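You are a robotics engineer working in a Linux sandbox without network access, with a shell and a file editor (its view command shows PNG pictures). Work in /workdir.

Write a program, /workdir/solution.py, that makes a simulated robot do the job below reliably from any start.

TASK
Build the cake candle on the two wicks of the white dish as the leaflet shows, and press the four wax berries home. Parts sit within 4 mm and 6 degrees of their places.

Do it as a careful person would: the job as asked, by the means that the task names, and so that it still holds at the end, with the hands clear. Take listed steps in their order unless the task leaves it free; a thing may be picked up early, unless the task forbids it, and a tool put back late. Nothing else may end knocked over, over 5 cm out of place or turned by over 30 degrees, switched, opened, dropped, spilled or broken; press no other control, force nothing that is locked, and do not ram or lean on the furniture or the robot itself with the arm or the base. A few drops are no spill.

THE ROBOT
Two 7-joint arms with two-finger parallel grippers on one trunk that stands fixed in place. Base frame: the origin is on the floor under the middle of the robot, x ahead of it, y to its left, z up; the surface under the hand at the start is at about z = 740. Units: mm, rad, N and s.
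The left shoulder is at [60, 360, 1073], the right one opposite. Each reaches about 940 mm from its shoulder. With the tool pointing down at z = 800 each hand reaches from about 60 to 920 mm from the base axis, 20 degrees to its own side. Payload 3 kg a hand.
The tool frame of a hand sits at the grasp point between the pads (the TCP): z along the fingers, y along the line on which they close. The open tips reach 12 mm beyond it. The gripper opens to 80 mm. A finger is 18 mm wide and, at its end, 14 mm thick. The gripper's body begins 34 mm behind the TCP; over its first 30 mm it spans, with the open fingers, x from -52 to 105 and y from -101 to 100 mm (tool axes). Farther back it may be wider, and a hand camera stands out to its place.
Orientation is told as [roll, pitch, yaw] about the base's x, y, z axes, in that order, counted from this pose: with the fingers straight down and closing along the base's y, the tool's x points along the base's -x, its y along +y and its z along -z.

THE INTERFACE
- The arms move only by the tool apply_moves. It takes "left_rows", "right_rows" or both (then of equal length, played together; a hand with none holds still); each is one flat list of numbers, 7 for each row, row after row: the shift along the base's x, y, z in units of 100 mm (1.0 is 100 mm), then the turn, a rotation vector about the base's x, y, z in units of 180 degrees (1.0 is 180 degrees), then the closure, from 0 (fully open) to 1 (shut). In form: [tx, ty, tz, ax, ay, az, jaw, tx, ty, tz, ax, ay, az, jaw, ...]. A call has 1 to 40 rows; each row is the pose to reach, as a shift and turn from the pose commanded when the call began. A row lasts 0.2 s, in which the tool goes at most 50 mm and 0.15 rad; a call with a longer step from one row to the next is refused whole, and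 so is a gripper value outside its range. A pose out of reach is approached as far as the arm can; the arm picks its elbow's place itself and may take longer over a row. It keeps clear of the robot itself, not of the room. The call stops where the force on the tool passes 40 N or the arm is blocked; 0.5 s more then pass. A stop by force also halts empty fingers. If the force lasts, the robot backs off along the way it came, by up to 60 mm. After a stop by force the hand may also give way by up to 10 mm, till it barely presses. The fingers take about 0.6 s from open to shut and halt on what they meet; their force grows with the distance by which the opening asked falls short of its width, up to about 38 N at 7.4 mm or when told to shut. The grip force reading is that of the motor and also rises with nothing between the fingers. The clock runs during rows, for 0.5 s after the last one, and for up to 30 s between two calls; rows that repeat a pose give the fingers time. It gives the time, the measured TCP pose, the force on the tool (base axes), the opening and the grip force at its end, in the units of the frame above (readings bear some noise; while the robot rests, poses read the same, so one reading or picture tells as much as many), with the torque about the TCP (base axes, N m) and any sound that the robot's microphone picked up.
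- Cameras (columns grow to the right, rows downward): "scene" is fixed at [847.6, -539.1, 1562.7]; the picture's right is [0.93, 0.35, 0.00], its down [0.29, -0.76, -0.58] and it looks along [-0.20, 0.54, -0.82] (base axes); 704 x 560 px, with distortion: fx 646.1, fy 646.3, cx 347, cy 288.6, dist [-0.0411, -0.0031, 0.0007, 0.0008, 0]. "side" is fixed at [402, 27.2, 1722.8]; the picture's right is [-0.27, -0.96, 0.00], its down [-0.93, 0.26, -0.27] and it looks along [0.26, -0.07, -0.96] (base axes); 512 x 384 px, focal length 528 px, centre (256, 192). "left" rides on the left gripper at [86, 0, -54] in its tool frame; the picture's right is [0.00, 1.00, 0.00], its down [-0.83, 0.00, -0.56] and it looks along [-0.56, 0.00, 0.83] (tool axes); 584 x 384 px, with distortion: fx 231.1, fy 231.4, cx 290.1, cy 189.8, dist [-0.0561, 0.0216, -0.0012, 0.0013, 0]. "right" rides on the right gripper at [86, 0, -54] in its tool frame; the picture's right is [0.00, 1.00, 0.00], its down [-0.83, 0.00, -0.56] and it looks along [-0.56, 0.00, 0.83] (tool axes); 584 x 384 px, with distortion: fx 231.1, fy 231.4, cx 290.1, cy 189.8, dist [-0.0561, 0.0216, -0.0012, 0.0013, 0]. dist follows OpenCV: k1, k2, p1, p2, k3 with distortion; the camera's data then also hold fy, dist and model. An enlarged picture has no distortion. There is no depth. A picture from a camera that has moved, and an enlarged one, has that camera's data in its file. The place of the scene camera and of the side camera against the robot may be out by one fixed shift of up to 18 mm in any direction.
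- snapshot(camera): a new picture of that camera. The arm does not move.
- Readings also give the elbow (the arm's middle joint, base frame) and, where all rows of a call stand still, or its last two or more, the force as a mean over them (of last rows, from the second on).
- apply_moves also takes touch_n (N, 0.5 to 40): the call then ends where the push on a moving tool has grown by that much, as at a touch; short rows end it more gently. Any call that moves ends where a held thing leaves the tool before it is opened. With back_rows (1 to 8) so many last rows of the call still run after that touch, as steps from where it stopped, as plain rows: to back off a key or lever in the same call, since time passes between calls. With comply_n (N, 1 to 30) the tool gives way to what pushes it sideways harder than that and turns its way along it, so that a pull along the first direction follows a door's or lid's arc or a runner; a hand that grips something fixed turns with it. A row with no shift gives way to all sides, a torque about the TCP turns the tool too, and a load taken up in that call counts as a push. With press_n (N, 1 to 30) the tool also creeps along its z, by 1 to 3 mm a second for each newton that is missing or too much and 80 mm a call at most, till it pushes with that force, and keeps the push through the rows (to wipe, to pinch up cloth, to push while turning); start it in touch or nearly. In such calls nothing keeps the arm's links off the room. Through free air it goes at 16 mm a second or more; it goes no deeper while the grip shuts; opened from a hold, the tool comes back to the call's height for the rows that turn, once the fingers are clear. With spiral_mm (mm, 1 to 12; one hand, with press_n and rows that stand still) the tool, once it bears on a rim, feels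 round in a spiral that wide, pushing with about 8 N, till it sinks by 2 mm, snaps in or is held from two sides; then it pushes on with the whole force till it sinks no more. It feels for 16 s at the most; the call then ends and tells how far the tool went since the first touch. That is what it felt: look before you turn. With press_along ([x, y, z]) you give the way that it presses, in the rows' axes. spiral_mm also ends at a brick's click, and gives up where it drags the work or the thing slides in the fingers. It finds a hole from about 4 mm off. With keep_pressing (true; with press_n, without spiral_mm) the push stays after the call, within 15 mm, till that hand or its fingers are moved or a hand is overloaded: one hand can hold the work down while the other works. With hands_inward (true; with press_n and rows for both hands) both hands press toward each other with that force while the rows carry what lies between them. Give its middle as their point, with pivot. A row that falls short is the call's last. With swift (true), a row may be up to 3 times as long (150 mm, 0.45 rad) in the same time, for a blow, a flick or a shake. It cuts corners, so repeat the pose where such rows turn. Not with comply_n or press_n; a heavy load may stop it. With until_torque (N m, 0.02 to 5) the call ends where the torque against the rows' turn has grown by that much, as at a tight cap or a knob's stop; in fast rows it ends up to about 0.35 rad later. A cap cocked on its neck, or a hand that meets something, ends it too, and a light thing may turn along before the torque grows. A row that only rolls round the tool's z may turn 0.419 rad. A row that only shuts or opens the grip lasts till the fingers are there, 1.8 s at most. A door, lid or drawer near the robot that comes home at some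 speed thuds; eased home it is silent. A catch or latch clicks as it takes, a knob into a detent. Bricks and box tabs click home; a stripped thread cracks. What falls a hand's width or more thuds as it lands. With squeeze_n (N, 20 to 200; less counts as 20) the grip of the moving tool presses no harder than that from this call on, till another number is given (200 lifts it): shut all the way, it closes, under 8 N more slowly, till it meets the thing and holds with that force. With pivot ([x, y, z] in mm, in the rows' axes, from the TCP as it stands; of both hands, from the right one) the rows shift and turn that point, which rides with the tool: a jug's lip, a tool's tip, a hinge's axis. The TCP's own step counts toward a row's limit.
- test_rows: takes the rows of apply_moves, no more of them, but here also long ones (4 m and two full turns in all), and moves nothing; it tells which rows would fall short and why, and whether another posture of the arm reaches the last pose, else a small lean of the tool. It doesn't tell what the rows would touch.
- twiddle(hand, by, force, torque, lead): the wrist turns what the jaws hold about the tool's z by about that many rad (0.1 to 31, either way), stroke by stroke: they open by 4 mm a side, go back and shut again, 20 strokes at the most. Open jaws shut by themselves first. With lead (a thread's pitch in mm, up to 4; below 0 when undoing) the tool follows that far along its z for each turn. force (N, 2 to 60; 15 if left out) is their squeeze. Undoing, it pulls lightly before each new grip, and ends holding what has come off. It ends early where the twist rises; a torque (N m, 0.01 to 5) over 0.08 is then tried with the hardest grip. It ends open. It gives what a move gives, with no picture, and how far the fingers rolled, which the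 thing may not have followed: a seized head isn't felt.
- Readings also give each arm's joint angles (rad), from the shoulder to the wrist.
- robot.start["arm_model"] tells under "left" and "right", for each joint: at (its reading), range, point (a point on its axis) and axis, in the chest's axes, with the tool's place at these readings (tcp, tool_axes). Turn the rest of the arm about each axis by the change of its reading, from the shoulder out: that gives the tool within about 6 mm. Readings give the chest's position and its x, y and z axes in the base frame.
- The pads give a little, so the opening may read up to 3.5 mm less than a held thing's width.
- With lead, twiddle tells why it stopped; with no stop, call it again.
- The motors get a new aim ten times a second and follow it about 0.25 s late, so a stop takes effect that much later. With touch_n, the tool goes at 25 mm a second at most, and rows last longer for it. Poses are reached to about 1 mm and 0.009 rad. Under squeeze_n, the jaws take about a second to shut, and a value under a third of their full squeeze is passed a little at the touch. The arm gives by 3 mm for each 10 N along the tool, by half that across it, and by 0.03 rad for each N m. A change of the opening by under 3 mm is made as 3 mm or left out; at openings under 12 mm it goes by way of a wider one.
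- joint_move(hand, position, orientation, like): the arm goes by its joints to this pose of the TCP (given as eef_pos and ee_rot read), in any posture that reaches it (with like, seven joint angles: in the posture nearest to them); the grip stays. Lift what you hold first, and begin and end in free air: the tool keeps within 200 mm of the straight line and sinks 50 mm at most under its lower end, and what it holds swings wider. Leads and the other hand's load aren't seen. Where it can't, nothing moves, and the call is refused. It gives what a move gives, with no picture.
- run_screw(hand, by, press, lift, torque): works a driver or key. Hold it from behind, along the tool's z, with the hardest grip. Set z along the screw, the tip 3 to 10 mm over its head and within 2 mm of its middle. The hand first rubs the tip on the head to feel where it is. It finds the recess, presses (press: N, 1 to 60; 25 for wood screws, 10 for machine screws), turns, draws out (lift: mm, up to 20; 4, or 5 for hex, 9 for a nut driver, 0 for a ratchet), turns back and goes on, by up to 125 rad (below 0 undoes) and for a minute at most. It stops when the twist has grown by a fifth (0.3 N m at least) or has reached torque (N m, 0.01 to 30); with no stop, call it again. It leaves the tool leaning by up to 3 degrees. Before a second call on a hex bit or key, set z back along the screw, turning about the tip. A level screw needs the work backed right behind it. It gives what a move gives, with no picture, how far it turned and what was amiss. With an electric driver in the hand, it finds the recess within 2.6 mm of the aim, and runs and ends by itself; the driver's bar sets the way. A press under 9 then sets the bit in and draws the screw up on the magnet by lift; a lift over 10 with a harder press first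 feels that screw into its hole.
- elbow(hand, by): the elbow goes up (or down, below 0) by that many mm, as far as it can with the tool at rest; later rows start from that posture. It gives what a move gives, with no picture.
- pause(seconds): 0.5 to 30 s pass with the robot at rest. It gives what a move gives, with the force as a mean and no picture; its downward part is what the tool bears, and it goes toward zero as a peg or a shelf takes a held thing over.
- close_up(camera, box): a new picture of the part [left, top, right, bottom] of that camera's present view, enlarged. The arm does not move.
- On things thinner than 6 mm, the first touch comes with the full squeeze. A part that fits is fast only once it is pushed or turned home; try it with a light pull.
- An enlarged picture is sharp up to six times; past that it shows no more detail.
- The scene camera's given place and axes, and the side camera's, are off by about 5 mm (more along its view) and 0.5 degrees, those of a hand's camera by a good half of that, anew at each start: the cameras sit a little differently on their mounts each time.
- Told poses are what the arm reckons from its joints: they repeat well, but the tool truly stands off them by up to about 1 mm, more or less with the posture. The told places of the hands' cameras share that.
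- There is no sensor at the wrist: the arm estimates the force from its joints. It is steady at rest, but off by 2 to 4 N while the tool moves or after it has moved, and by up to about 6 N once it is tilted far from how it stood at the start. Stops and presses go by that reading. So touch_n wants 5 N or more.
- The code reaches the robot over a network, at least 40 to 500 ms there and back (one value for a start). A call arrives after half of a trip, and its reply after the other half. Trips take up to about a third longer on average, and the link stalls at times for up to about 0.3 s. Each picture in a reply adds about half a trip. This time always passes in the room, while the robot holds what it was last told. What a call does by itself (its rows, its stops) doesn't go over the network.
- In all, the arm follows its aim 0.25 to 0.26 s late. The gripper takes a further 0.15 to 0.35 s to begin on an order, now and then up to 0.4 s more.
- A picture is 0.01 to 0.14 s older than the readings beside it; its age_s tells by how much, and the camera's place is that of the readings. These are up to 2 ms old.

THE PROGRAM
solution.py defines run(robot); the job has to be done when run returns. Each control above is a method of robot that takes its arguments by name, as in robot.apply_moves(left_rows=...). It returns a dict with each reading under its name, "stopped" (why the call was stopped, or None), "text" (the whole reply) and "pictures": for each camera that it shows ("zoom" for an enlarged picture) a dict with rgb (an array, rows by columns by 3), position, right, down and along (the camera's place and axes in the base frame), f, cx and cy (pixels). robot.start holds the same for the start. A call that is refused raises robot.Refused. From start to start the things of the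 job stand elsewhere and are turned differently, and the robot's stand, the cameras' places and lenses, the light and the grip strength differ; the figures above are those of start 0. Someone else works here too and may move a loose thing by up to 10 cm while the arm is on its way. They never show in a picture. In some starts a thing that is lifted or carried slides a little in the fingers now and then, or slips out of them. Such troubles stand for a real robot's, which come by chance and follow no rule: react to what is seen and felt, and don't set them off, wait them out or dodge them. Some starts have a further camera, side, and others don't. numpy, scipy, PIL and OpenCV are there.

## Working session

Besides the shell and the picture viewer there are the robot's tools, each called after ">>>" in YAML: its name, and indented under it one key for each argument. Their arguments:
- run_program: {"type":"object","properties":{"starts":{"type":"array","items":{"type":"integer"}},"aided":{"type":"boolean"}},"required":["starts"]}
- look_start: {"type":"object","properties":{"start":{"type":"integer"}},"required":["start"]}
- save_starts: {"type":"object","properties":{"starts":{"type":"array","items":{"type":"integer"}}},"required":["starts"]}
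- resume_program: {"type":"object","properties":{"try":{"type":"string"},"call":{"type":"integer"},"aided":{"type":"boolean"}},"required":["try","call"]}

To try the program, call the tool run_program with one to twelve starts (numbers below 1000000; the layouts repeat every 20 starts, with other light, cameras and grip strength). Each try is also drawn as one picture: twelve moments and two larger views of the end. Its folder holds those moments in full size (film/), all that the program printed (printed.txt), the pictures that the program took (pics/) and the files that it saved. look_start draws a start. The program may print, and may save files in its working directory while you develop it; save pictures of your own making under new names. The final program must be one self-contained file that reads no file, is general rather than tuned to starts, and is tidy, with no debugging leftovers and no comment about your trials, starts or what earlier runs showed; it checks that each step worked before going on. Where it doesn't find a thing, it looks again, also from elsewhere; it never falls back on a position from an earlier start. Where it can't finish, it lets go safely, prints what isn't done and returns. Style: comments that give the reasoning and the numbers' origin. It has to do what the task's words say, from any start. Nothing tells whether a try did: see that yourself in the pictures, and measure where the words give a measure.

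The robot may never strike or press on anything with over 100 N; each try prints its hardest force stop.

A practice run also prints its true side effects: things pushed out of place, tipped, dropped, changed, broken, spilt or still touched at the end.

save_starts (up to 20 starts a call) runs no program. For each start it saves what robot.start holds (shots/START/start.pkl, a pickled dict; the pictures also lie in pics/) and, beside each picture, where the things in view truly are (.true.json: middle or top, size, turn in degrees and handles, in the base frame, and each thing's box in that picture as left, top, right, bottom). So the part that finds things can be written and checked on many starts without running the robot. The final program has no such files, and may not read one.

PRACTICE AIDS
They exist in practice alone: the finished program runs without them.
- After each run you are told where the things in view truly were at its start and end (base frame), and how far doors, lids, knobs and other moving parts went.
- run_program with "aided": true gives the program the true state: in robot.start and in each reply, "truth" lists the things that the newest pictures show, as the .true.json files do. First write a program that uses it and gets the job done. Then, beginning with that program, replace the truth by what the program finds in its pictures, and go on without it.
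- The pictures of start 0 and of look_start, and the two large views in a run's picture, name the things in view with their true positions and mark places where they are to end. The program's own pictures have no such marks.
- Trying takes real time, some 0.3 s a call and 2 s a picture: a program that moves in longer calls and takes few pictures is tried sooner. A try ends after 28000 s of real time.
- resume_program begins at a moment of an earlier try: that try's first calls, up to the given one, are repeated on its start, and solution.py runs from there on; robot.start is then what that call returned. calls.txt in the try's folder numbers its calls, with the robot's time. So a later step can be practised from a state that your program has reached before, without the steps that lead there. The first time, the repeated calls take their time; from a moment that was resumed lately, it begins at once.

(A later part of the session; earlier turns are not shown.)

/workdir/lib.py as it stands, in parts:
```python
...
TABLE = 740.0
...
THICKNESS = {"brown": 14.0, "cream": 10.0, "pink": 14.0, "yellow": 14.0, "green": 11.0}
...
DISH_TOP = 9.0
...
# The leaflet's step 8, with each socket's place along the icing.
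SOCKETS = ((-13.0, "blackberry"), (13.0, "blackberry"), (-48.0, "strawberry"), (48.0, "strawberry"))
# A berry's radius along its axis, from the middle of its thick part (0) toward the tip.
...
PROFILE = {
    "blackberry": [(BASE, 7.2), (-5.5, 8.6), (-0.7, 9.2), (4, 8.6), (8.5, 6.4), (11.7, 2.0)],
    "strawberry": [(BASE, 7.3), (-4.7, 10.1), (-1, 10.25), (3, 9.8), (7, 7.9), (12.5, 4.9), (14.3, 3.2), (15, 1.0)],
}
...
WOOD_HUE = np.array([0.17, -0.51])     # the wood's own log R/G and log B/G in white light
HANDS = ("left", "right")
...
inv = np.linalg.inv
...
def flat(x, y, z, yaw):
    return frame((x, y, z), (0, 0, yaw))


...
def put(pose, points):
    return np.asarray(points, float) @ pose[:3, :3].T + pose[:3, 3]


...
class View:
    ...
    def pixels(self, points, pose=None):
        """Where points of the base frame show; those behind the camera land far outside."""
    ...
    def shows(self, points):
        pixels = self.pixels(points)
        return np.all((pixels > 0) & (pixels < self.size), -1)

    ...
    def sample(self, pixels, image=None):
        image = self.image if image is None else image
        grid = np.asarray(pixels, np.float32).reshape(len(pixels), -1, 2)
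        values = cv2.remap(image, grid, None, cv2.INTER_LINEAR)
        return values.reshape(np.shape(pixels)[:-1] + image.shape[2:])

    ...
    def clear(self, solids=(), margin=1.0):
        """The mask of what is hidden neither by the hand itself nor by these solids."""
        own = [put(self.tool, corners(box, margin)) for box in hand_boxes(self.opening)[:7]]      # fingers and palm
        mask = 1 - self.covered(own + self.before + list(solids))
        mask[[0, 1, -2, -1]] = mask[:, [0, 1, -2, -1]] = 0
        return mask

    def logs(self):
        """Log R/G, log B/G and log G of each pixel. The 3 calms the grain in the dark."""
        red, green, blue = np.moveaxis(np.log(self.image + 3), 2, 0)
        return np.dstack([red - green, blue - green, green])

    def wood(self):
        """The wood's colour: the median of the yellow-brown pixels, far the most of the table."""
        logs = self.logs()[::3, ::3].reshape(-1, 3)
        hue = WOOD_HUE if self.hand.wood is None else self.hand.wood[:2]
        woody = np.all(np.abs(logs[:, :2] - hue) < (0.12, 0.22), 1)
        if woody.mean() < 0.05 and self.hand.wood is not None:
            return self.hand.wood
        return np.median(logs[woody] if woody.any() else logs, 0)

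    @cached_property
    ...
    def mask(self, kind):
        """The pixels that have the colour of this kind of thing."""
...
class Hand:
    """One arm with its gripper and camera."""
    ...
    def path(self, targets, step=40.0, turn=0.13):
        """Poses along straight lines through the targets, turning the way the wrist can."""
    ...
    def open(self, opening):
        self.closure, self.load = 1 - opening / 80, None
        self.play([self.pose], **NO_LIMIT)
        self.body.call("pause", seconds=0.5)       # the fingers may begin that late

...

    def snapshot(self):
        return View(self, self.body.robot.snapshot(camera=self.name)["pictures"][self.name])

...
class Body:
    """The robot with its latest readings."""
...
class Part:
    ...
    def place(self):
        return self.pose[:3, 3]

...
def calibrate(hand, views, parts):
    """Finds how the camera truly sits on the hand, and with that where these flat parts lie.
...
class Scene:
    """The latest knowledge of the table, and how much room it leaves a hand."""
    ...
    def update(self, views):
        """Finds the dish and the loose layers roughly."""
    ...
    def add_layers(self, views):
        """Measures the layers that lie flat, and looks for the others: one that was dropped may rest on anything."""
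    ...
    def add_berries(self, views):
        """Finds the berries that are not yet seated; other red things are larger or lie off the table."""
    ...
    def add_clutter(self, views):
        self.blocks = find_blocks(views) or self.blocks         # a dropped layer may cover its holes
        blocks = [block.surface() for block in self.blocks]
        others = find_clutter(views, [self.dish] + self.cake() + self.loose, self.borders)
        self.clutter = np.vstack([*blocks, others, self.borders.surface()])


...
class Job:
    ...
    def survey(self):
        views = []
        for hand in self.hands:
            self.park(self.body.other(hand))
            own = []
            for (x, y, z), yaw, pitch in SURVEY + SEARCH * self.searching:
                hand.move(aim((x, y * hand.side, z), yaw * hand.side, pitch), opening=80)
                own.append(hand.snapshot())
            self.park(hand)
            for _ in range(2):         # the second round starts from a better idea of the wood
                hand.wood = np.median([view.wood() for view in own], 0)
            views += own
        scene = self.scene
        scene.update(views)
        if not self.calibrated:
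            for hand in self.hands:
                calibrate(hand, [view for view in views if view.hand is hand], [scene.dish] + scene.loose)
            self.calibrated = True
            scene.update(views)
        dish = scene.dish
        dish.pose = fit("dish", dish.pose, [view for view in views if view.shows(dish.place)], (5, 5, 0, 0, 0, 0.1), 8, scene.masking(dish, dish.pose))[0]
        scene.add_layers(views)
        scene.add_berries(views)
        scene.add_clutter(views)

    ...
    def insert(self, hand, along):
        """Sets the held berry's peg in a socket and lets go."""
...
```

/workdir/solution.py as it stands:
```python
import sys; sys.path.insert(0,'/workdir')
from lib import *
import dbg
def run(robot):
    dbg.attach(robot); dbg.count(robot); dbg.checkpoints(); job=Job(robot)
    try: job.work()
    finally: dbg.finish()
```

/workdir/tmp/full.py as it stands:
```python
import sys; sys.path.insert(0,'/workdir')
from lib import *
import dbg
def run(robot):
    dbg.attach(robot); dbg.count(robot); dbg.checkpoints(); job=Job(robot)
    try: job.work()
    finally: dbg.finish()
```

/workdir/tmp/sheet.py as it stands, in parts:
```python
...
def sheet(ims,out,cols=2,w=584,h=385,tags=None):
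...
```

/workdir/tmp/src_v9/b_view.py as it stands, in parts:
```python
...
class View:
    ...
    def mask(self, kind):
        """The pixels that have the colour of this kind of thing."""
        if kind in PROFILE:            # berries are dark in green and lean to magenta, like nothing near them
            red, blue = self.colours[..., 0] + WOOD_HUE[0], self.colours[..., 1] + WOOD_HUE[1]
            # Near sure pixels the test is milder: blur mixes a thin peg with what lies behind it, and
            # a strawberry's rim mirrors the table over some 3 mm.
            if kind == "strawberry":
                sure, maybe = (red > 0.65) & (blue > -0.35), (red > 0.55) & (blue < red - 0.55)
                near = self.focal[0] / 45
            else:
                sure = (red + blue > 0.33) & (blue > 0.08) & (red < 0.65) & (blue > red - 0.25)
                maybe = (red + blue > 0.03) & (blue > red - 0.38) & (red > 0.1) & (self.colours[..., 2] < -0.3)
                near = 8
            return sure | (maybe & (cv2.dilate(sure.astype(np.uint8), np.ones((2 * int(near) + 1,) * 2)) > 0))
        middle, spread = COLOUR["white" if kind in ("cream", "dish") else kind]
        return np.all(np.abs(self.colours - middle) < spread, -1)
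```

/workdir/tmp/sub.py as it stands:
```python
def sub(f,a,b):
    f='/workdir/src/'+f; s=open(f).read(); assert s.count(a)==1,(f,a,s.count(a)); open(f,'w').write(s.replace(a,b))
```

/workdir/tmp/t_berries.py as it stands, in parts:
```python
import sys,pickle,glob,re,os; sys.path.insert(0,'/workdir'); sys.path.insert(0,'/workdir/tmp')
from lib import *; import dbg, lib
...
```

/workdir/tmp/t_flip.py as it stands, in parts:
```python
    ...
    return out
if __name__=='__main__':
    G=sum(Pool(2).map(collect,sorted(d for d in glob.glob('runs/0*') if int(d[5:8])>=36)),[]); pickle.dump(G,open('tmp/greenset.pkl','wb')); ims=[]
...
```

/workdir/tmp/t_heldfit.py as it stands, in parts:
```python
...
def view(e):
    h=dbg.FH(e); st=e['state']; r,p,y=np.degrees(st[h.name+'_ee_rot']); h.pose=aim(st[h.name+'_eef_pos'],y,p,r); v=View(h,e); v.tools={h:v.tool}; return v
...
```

```bash
cd /workdir; cat > tmp/colstats.py <<'EOF'
import sys,pickle,glob,json,os; sys.path.insert(0,'/workdir')
from lib import *; import lib
lib.note=lambda *a:None
NAMES={'brown wax sponge':'brown','pink wax sponge':'pink','yellow wax sponge':'yellow','green wax icing':'green','wax cream layer':'cream','wicked cake dish':'dish','wax strawberry':'strawberry','wax blackberry':'blackberry'}
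class R: pass
def load(s):
    r=R(); r.start=pickle.load(open(f'shots/{s}/start.pkl','rb')); b=Body(r); things={}
    for f in glob.glob(f'shots/{s}/pics/*.true.json'):
        for t in json.load(open(f))['things']: things[(t['name'],tuple(t['centre']))]=t
    return b,[t for t in things.values() if t['name'] in NAMES]
if __name__=='__main__':
  out=[]
  for s in sorted(int(x) for x in os.listdir('shots')):
    b,things=load(s)
    for h in b.hands:
        v=h.first_view; logs=v.logs(); clear=v.clear()
        pts=np.array([(x,y,TABLE) for x in range(420,760,5) for y in range(-200,200,5)],float); pts=pts[v.shows(pts)]
        px=v.pixels(pts); ok=v.sample(px,clear)>0; L=v.sample(px,logs)[ok]
        w0=np.median(L,0); w=np.median(L[np.all(np.abs(L[:,:2]-w0[:2])<(0.12,0.22),1)],0)
        h.wood=w; w=v.wood(); h.wood=w
        e=dict(s=s,hand=h.name,wood=w,w0=w0,n=len(L),things=[])
        g=cv2.cvtColor(v.rgb,cv2.COLOR_RGB2GRAY).astype(np.float32)
        e['noise']=float(np.median(np.abs(cv2.filter2D(g,-1,np.array([[1,-2,1],[-2,4,-2],[1,-2,1]],np.float32))))/6/0.6745)
        for t in things:
            k=NAMES[t['name']]; c=np.array(t['centre'],float)
            if k in PROFILE: P=c+np.array([(x,y,0) for x in(-3,0,3) for y in(-3,0,3)])
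            else:
                top=TABLE+(DISH_TOP if k=='dish' else THICKNESS[k]); P=put(flat(*c[:2],top,np.radians(t['yaw'])),[(x,y,0) for x in range(-46,47,4) for y in(-13,-10,10,13)])
            if not v.shows(P).all() or not v.sample(v.pixels(P),clear).all(): continue
            px=v.pixels(P); e['things'].append((k,np.median(v.sample(px,v.colours),0),float(v.sample(px,v.mask(k).astype(np.float32)).mean()),np.median(v.sample(px),0)))
        for side in(1,-1):
            P=put(v.tool,[(9.4,side*(40+y),z) for y in(3,5,7) for z in(-3,0,3)]); px=v.pixels(P)
            e['things'].append(('pad',np.median(v.sample(px,v.colours),0),float(v.sample(px,v.mask('pad').astype(np.float32)).mean()),np.median(v.sample(px),0)))
        out.append(e)
  pickle.dump(out,open('tmp/colstats.pkl','wb'))
EOF
timeout 500 python tmp/colstats.py; cat > tmp/colrep.py <<'EOF'
import pickle,numpy as np; np.set_printoptions(precision=2,suppress=True,linewidth=170)
O=pickle.load(open('tmp/colstats.pkl','rb')); W=np.array([e['wood'] for e in O]); q=[0,1,5,50,95,99,100]
print(len(O),'n min',min(e['n'] for e in O)); print('wood\n',np.percentile(W,q,axis=0).T); print('w0-w',np.abs(np.array([e['w0'] for e in O])-W).max(0)); print('noise',np.percentile([e['noise'] for e in O],q))
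for k in('brown','pink','yellow','green','cream','dish','pad','strawberry','blackberry'):
    T=[(e['s'],e['hand'][0],*t[1:]) for e in O for t in e['things'] if t[0]==k]; C=np.array([t[2] for t in T])
    print(k,len(T),'bad',sum(t[3]<0.8 for t in T),[(t[0],t[1],round(t[3],1)) for t in T if t[3]<0.8][:12]); print(np.percentile(C,q,axis=0).T)
EOF
python tmp/colrep.py
```

```text
360 n min 2873
wood
 [[ 0.08  0.11  0.14  0.18  0.23  0.26  0.56]
 [-0.75 -0.55 -0.53 -0.49 -0.45 -0.43 -0.42]
 [ 4.58  4.64  4.72  4.85  5.    5.08  5.11]]
w0-w [0.03 0.09 0.18]
noise [0.49 0.49 0.49 0.74 1.24 1.24 1.48]
brown 320 bad 9 [(0, 'r', 0.7), (27, 'r', 0.6), (244, 'r', 0.5), (254, 'r', 0.6), (267, 'r', 0.5), (279, 'r', 0.6), (299, 'r', 0.8), (312, 'r', 0.5), (335, 'r', 0.6)]
[[ 0.12  0.14  0.15  0.19  0.2   0.21  0.21]
 [ 0.07  0.12  0.17  0.21  0.24  0.26  0.31]
 [-0.92 -0.89 -0.84 -0.72 -0.62 -0.57 -0.53]]
pink 141 bad 0 []
[[ 0.23  0.23  0.23  0.25  0.27  0.27  0.27]
 [ 0.57  0.58  0.59  0.6   0.62  0.62  0.62]
 [-0.15 -0.14 -0.13 -0.03  0.07  0.08  0.12]]
yellow 161 bad 0 []
[[-0.1  -0.05 -0.04 -0.04 -0.03 -0.03 -0.02]
 [-0.35 -0.34 -0.33 -0.28 -0.24 -0.22 -0.2 ]
 [ 0.12  0.15  0.18  0.27  0.35  0.39  0.41]]
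green 334 bad 0 []
[[-0.45 -0.45 -0.44 -0.43 -0.41 -0.41 -0.38]
 [ 0.18  0.18  0.19  0.21  0.23  0.23  0.24]
 [ 0.15  0.21  0.23  0.31  0.39  0.41  0.47]]
cream 397 bad 3 [(21, 'r', 0.8), (209, 'r', 0.8), (257, 'l', 0.7)]
[[-0.21 -0.19 -0.18 -0.17 -0.16 -0.16 -0.15]
 [ 0.36  0.37  0.38  0.4   0.41  0.41  0.42]
 [ 0.31  0.34  0.37  0.46  0.53  0.56  0.62]]
dish 346 bad 0 []
[[-0.23 -0.23 -0.23 -0.22 -0.21 -0.21 -0.2 ]
 [ 0.45  0.45  0.46  0.48  0.49  0.5   0.51]
 [ 0.31  0.36  0.4   0.46  0.53  0.55  0.58]]
pad 720 bad 171 [(0, 'l', 0.4), (0, 'r', 0.6), (0, 'r', 0.6), (1, 'l', 0.7), (2, 'r', 0.7), (4, 'l', 0.7), (4, 'l', 0.7), (5, 'l', 0.7), (5, 'r', 0.7), (6, 'l', 0.6), (7, 'l', 0.7), (9, 'r', 0.5)]
[[-0.27 -0.25 -0.23 -0.2  -0.16 -0.14 -0.11]
 [ 0.34  0.38  0.4   0.44  0.48  0.49  0.5 ]
 [-1.48 -1.36 -1.3  -1.11 -0.76  0.12  0.25]]
strawberry 615 bad 17 [(0, 'l', 0.8), (0, 'l', 0.7), (8, 'l', 0.7), (38, 'l', 0.7), (38, 'r', 0.8), (212, 'l', 0.8), (214, 'l', 0.6), (243, 'r', 0.8), (244, 'l', 0.7), (244, 'r', 0.8), (246, 'r', 0.5), (246, 'r', 0.6)]
[[ 0.15  0.56  0.75  0.98  1.22  1.29  1.38]
 [-0.03  0.06  0.22  0.43  0.5   0.52  0.53]
 [-1.64 -1.54 -1.44 -1.03 -0.71 -0.59 -0.15]]
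blackberry 626 bad 78 [(0, 'l', 0.5), (7, 'r', 0.7), (14, 'l', 0.7), (16, 'r', 0.6), (18, 'l', 0.8), (20, 'l', 0.8), (21, 'r', 0.7), (23, 'r', 0.7), (26, 'l', 0.8), (27, 'r', 0.7), (30, 'l', 0.2), (31, 'l', 0.6)]
[[-0.16  0.    0.04  0.08  0.13  0.17  0.22]
 [ 0.08  0.25  0.49  0.85  0.98  1.01  1.04]
 [-1.73 -1.52 -1.36 -1.14 -0.83 -0.51  0.06]]
```

```bash
cd /workdir; python - <<'EOF'
import pickle,numpy as np; np.set_printoptions(precision=2,suppress=True,linewidth=170)
O=pickle.load(open('tmp/colstats.pkl','rb'))
d=lambda e: np.hypot(e['wood'][0]-.18,e['wood'][1]+.49)
for e in sorted(O,key=d)[::-1][:8]: print(e['s'],e['hand'],e['wood'],round(e['noise'],2))
for e in O:
    if e['s'] in(137,142):
        print(e['s'],e['hand'],e['wood'],e['noise'])
        if e['hand']=='left':
            for t in e['things']: print('   ',t[0],t[1],round(t[2],2),t[3].round())
EOF
python - <<'EOF'
import sys,pickle,glob,numpy as np; sys.path.insert(0,'/workdir'); np.set_printoptions(precision=2,suppress=True,linewidth=170)
import lib
out=[]
for r in sorted(glob.glob('/workdir/runs/0[45]*')):
    f=sorted(glob.glob(r+'/state_*.pkl'))
    if f:
        try: j=pickle.load(open(f[0],'rb'))
        except Exception: continue
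        for h in j.hands: out.append((np.hypot(h.wood[0]-.18,h.wood[1]+.49),r[14:],h.name,h.wood))
for o in sorted(out,key=lambda o:-o[0])[:6]: print(o[1:])
EOF
```

```text
137 left [ 0.56 -0.75  4.58] 1.48
142 left [ 0.35 -0.63  4.76] 0.99
278 left [ 0.08 -0.42  4.96] 0.99
210 right [ 0.09 -0.42  4.87] 0.74
312 left [ 0.27 -0.54  4.65] 0.74
306 left [ 0.28 -0.51  4.69] 1.24
229 right [ 0.1  -0.43  4.87] 0.49
284 left [ 0.1  -0.45  4.81] 1.24
137 left [ 0.56 -0.75  4.58] 1.4825797080993652
    dish [-0.23  0.51  0.52] 1.0 [223. 160. 125.]
    brown [ 0.2   0.19 -0.73] 1.0 [98. 44. 24.]
    yellow [-0.05 -0.24  0.33] 1.0 [224. 133.  48.]
    green [-0.44  0.23  0.37] 1.0 [157. 138.  81.]
    strawberry [ 1.01  0.34 -0.95] 1.0 [173.  35.  21.]
    blackberry [ 0.16  0.41 -0.91] 0.43 [78. 36. 31.]
    blackberry [ 0.18  0.12 -1.03] 0.05 [74. 33. 19.]
    strawberry [ 1.03  0.19 -1.1 ] 1.0 [155.  30.  14.]
    pad [-0.11  0.4  -0.99] 0.67 [56. 34. 22.]
    pad [-0.13  0.34 -1.06] 1.0 [48. 31. 19.]
137 right [ 0.19 -0.53  4.9 ] 0.7412898540496826
142 left [ 0.35 -0.63  4.76] 0.9883865118026733
    dish [-0.22  0.5   0.48] 1.0 [212. 187. 164.]
    brown [ 0.19  0.22 -0.71] 1.0 [95. 54. 35.]
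    cream [-0.18  0.41  0.47] 1.0 [219. 184. 147.]
    pink [ 0.25  0.62 -0.01] 1.0 [209. 113. 111.]
    cream [-0.17  0.41  0.43] 1.0 [212. 177. 141.]
    yellow [-0.04 -0.3   0.18] 1.0 [188. 137.  52.]
    green [-0.43  0.23  0.28] 1.0 [139. 151.  99.]
    strawberry [ 1.03  0.38 -1.16] 1.0 [145.  34.  25.]
    blackberry [ 0.16  0.85 -1.17] 0.93 [57. 33. 43.]
    blackberry [ 0.17  0.79 -1.27] 1.0 [52. 30. 38.]
    strawberry [ 0.99  0.39 -1.08] 1.0 [138.  38.  22.]
    pad [-0.15  0.46 -1.26] 1.0 [37. 30. 24.]
    pad [-0.17  0.47 -1.12] 0.67 [43. 35. 29.]
142 right [ 0.18 -0.51  4.89] 0.7412898540496826
('056_start122', 'right', array([ 0.12, -0.44,  4.96], dtype=float32))
('042_start89', 'left', array([ 0.11, -0.48,  4.79], dtype=float32))
('050_start81', 'right', array([ 0.21, -0.55,  4.92], dtype=float32))
('049_start81', 'right', array([ 0.21, -0.55,  4.89], dtype=float32))
('042_start81', 'right', array([ 0.21, -0.54,  4.93], dtype=float32))
('049_start81', 'left', array([ 0.23, -0.53,  4.77], dtype=float32))
```

```bash
cd /workdir; python - <<'EOF'
import sys; sys.path.insert(0,'tmp')
from sub import sub
sub('b_view.py','''        """The wood's colour: the median of the yellow-brown pixels, far the most of the table."""
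        logs = self.logs()[::3, ::3].reshape(-1, 3)
        hue = WOOD_HUE if self.hand.wood is None else self.hand.wood[:2]
        woody = np.all(np.abs(logs[:, :2] - hue) < (0.12, 0.22), 1)
        if woody.mean() < 0.05 and self.hand.wood is not None:
            return self.hand.wood
        return np.median(logs[woody] if woody.any() else logs, 0)
''','''        """The wood's colour in this picture: the median of the pixels that have about its hue."""
        logs = self.logs()[::3, ::3].reshape(-1, 3)
        woody = np.all(np.abs(logs[:, :2] - self.hand.wood[:2]) < (0.12, 0.22), 1)
        return np.median(logs[woody], 0) if woody.mean() > 0.05 else self.hand.wood
''')
sub('c_hand.py','''    def snapshot(self):''','''    def learn_wood(self, views):
        """The wood's colour as this camera shows it, whatever its cast: most of the table's middle is bare."""
        middle = np.array(list(product(range(420, 760, 5), range(-200, 200, 5), [TABLE])))
        self.wood = np.median(np.vstack([view.sample(view.pixels(middle[view.shows(middle)]), view.logs()) for view in views]), 0)
        for _ in range(2):
            self.wood = np.median([view.wood() for view in views], 0)

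    def snapshot(self):''')
sub('g_job.py','''            for _ in range(2):         # the second round starts from a better idea of the wood
                hand.wood = np.median([view.wood() for view in own], 0)
''','''            hand.learn_wood(own)
''')
EOF
./build.sh; cat > tmp/t_cast.py <<'EOF'
import sys,pickle; sys.path.insert(0,'/workdir'); sys.path.insert(0,'/workdir/tmp')
from lib import *; import lib, dbg; from sheet import sheet
np.set_printoptions(precision=2,suppress=True,linewidth=170)
ims=[]
for run in sys.argv[1:]:
    V=dbg.load(run,True)[2:12]; dbg.NOTES.clear()
    for name in HANDS:
        own=[v for v in V if v.hand.name==name]; h=own[0].hand; Hand.learn_wood(h,own); print(run,name,h.wood,np.ptp([v.wood() for v in own],axis=0))
    sc=Scene(); sc.update(V)
    for name in HANDS:
        own=[v for v in V if v.hand.name==name]; calibrate(own[0].hand,own,[sc.dish]+sc.loose); print(' mount',(inv(own[0].hand.told_mount)@own[0].hand.mount)[:3,3])
    dbg.NOTES.clear(); sc.update(V); sc.add_layers(V); sc.add_berries(V); sc.add_clutter(V)
    print('\n'.join(n for n in dbg.NOTES if ' layer ' not in n)); print([(p.kind,p.place.round(1).tolist()) for p in sc.loose],len(sc.blocks),len(sc.clutter))
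    v=V[1]; o=np.zeros_like(v.rgb)
    for k,c in dict(wood=(90,70,30),mat=(30,80,60),white=(255,255,255),brown=(140,60,20),pink=(255,120,180),yellow=(255,230,0),green=(80,255,80),pad=(0,120,255),strawberry=(255,0,0),blackberry=(150,0,255)).items(): o[v.mask(k)]=c
    ims+=[v.rgb,o]
sheet(ims,'tmp/s.png',2,584,384)
EOF
python tmp/t_cast.py 059_start137 059_start142
```

```text
059_start137 left [ 0.55 -0.75  4.73] [0.01 0.03 0.07]
059_start137 right [ 0.19 -0.51  4.82] [0.01 0.04 0.14]
 mount [ 1.98 -3.31 -2.67]
 mount [-3.51  0.16 -7.38]
-1 c0 leaflet 819.0 -0.01 171.0
-1 c0 slab dish 1.39 [597.0 90.0]
-1 c0 slab brown 1.37 [720.0 276.0]
-1 c0 slab cream 1.44 [459.0 -45.0]
-1 c0 slab pink 1.46 [432.0 -156.0]
-1 c0 slab cream 1.36 [438.0 159.0]
-1 c0 slab yellow 1.34 [483.0 294.0]
-1 c0 slab green 1.46 [735.0 -111.0]
-1 c0 face brown 0.00
[('brown', [720.7, 276.9, 740.0]), ('cream', [457.1, -43.5, 740.0]), ('pink', [431.5, -156.5, 740.0]), ('cream', [435.9, 158.1, 740.0]), ('yellow', [483.6, 294.5, 740.0]), ('green', [735.3, -110.4, 740.0]), ('blackberry', [770.0, 11.8, 751.4]), ('blackberry', [589.5, 262.5, 750.6]), ('strawberry', [604.6, -55.3, 750.2]), ('strawberry', [497.3, 82.1, 750.4])] 1 43989
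059_start142 left [ 0.34 -0.63  4.84] [0.01 0.01 0.11]
059_start142 right [ 0.18 -0.5   4.88] [0.01 0.06 0.14]
 mount [-0.71 -1.8  -3.28]
 mount [-0.92  0.49  0.88]
-1 c0 leaflet 879.0 -0.01 216.0
-1 c0 slab dish 1.45 [648.0 141.0]
-1 c0 slab brown 1.43 [639.0 327.0]
-1 c0 slab cream 1.37 [522.0 174.0]
-1 c0 slab pink 1.47 [435.0 -99.0]
-1 c0 slab cream 1.36 [513.0 33.0]
-1 c0 slab yellow 1.37 [480.0 330.0]
-1 c0 slab green 1.44 [654.0 -114.0]
-1 c0 face brown 0.00
[('brown', [640.2, 327.4, 740.0]), ('cream', [522.7, 175.5, 740.0]), ('pink', [434.0, -98.8, 740.0]), ('cream', [512.5, 34.3, 740.0]), ('yellow', [478.2, 328.5, 740.0]), ('green', [655.5, -113.5, 740.0]), ('blackberry', [793.7, 77.1, 756.4]), ('blackberry', [811.5, 277.3, 749.9]), ('strawberry', [647.1, -0.5, 750.4]), ('strawberry', [438.7, 202.1, 750.5])] 1 44276
```

View /workdir/tmp/s.png

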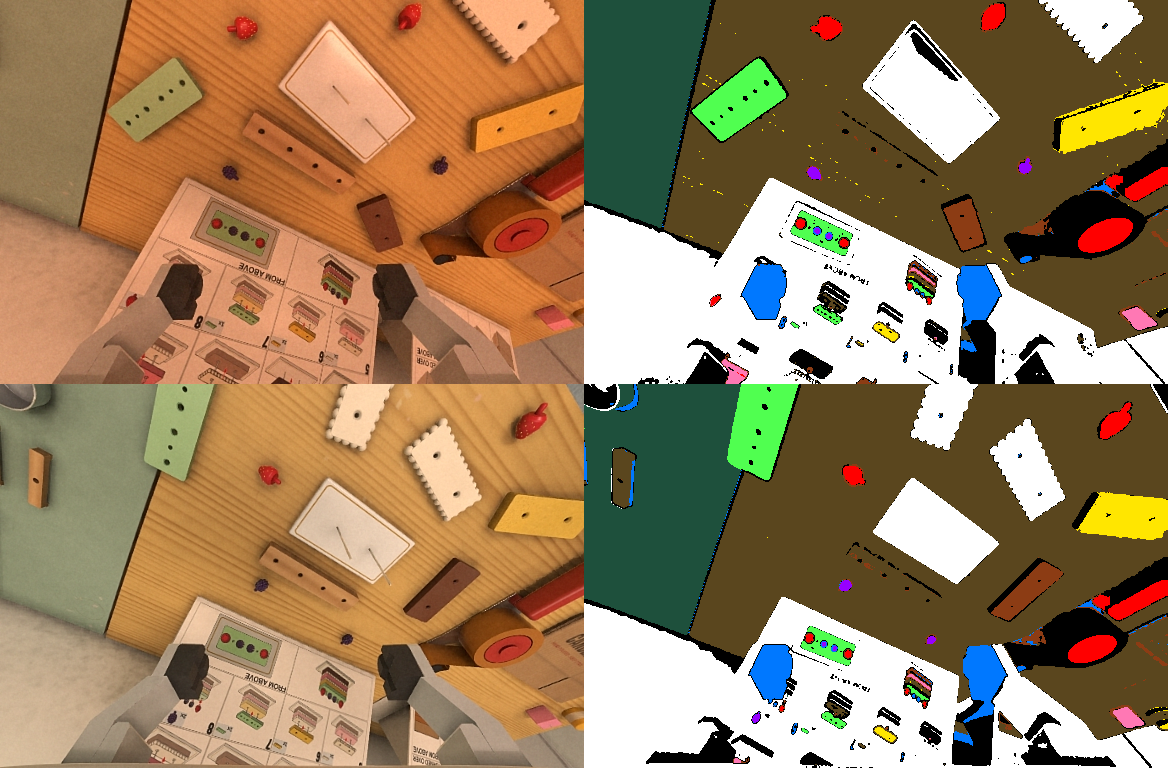

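```bash
cd /workdir; python - <<'EOF'
import sys; sys.path.insert(0,'tmp')
from sub import sub
sub('b_view.py','''        return np.all(np.abs(self.colours - middle) < spread, -1)
''','''        off = self.colours - middle
        off[..., :2][(self.image[..., ::2] > 250) & (off[..., :2] < 0)] = 0       # a burnt-out red or blue is truly stronger
        return np.all(np.abs(off) < spread, -1)
''')
EOF
./build.sh; python tmp/t_cast.py 059_start137 | grep -E 'slab|brown'; cat > tmp/sharp.py <<'EOF'
import sys,os,pickle,cv2,numpy as np
out=[]
for s in sorted(int(x) for x in os.listdir('shots')):
    for h in('left','right'):
        im=cv2.imread(f'shots/{s}/pics/000_{h}.png').astype(np.float32); g=im[...,1]
        def grad(sig):
            b=cv2.GaussianBlur(g,(0,0),sig); return np.percentile(np.hypot(cv2.Sobel(b,-1,1,0),cv2.Sobel(b,-1,0,1))[60:330,100:480],99.5)
        out.append((s,h[0],grad(0.5)/grad(2.0),np.percentile(g,0.5),g.mean(),(im.max(2)>250).mean(),np.median(np.abs(cv2.filter2D(g,-1,np.array([[1,-2,1],[-2,4,-2],[1,-2,1]],np.float32))))))
for k,n in((2,'sharp'),(3,'black'),(4,'mean'),(5,'clip'),(6,'grain')):
    o=sorted(out,key=lambda e:e[k]); f=lambda e:f'{e[0]}{e[1]}:{e[k]:.2f}'
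    print(n,'low',*map(f,o[:6]),'| med',f(o[len(o)//2]),'| high',*map(f,o[-6:]))
EOF
python tmp/sharp.py
```

```text
-1 c0 slab dish 1.47 [597.0 90.0]
-1 c0 slab brown 1.37 [720.0 276.0]
-1 c0 slab cream 1.44 [459.0 -45.0]
-1 c0 slab pink 1.46 [432.0 -156.0]
-1 c0 slab cream 1.36 [438.0 156.0]
-1 c0 slab yellow 1.34 [483.0 294.0]
-1 c0 slab green 1.46 [735.0 -111.0]
-1 c0 face brown 0.00
[('brown', [720.6, 276.9, 740.0]), ('cream', [457.3, -43.5, 740.0]), ('pink', [431.8, -156.6, 740.0]), ('cream', [435.9, 157.8, 740.0]), ('yellow', [483.5, 294.3, 740.0]), ('green', [735.4, -110.4, 740.0]), ('blackberry', [770.3, 12.5, 755.6]), ('blackberry', [589.5, 262.4, 750.8]), ('strawberry', [604.7, -55.4, 750.2]), ('strawberry', [497.5, 81.8, 750.3])] 1 44012
sharp low 8l:1.66 246r:1.66 241l:1.68 223l:1.70 336l:1.71 242r:1.71 | med 237l:2.19 | high 200r:2.74 34r:2.76 314r:2.78 260r:2.79 335r:2.81 310r:2.88
black low 25l:15.00 221l:15.00 312l:15.00 142l:16.28 137l:17.00 204l:17.00 | med 15l:32.00 | high 26l:42.00 228l:42.00 322r:42.00 4l:46.00 278r:49.00 321l:49.00
mean low 25l:97.74 3l:99.71 137l:101.32 312l:101.39 216l:101.74 37l:102.98 | med 307r:126.56 | high 26l:156.16 4l:157.37 322r:159.45 10l:163.07 321l:168.94 278r:168.97
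clip low 0l:0.00 0r:0.00 1l:0.00 1r:0.00 2l:0.00 2r:0.00 | med 261r:0.00 | high 4l:0.03 22l:0.04 228l:0.04 278r:0.05 321l:0.06 10l:0.07
grain low 2l:2.00 2r:2.00 4r:2.00 8r:2.00 9r:2.00 10r:2.00 | med 270r:3.00 | high 211l:6.00 221r:6.00 222l:6.00 252l:6.00 280l:6.00 336r:6.00
```

```bash
cd /workdir; for r in 134 141; do grep -B5 -A1 -E 'TROUBLE (there is no room|the left hand has no)' runs/059_start$r/notes.txt | cut -c1-220; echo; done; cp tmp/full.py solution.py
```

```text
74 c428 press 16 [636.3 21.1 853.8] [-2.10 -3.40 15.8]
74 c430 >> add_berry 13.0 blackberry
74 c431 CANNOT right hand would fall short: row 3, 4, 5, 6, 7 (row 3: the arm is stretched; short by 27.0 mm and 0.367 rad; another posture of the arm reaches the last pose)
74 c432 CANNOT right hand would fall short: row 3, 4, 5, 6, 7 (row 3: the arm is stretched; short by 27.0 mm and 0.367 rad; another posture of the arm reaches the last pose)
74 c433 CANNOT right hand would fall short: row 3, 4, 5, 6, 7 (row 3: the arm is stretched; short by 9.0 mm and 0.122 rad; another posture of the arm reaches the last pose)
74 c433 TROUBLE there is no room to take the blackberry
84 c460 leaflet 822.0 0.07 126.0

48 c291 rests [-17.6 1.52 4.41]
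48 c295 taken 17.4 19.7
48 c298 >> insert left -13.0
51 c310 inspect [0.50 0.27 5.54] [0.43 0.14 5.49] [0.09 -0.01 -1.00] [-1.13 0.37 22.2] 0.76
51 c314 untwist right [0.00 -0.36 -0.14 2.50 -0.06 0.99 -0.09] None
51 c314 TROUBLE the left hand has no free way
61 c352 leaflet 927.0 -0.03 0.00
```

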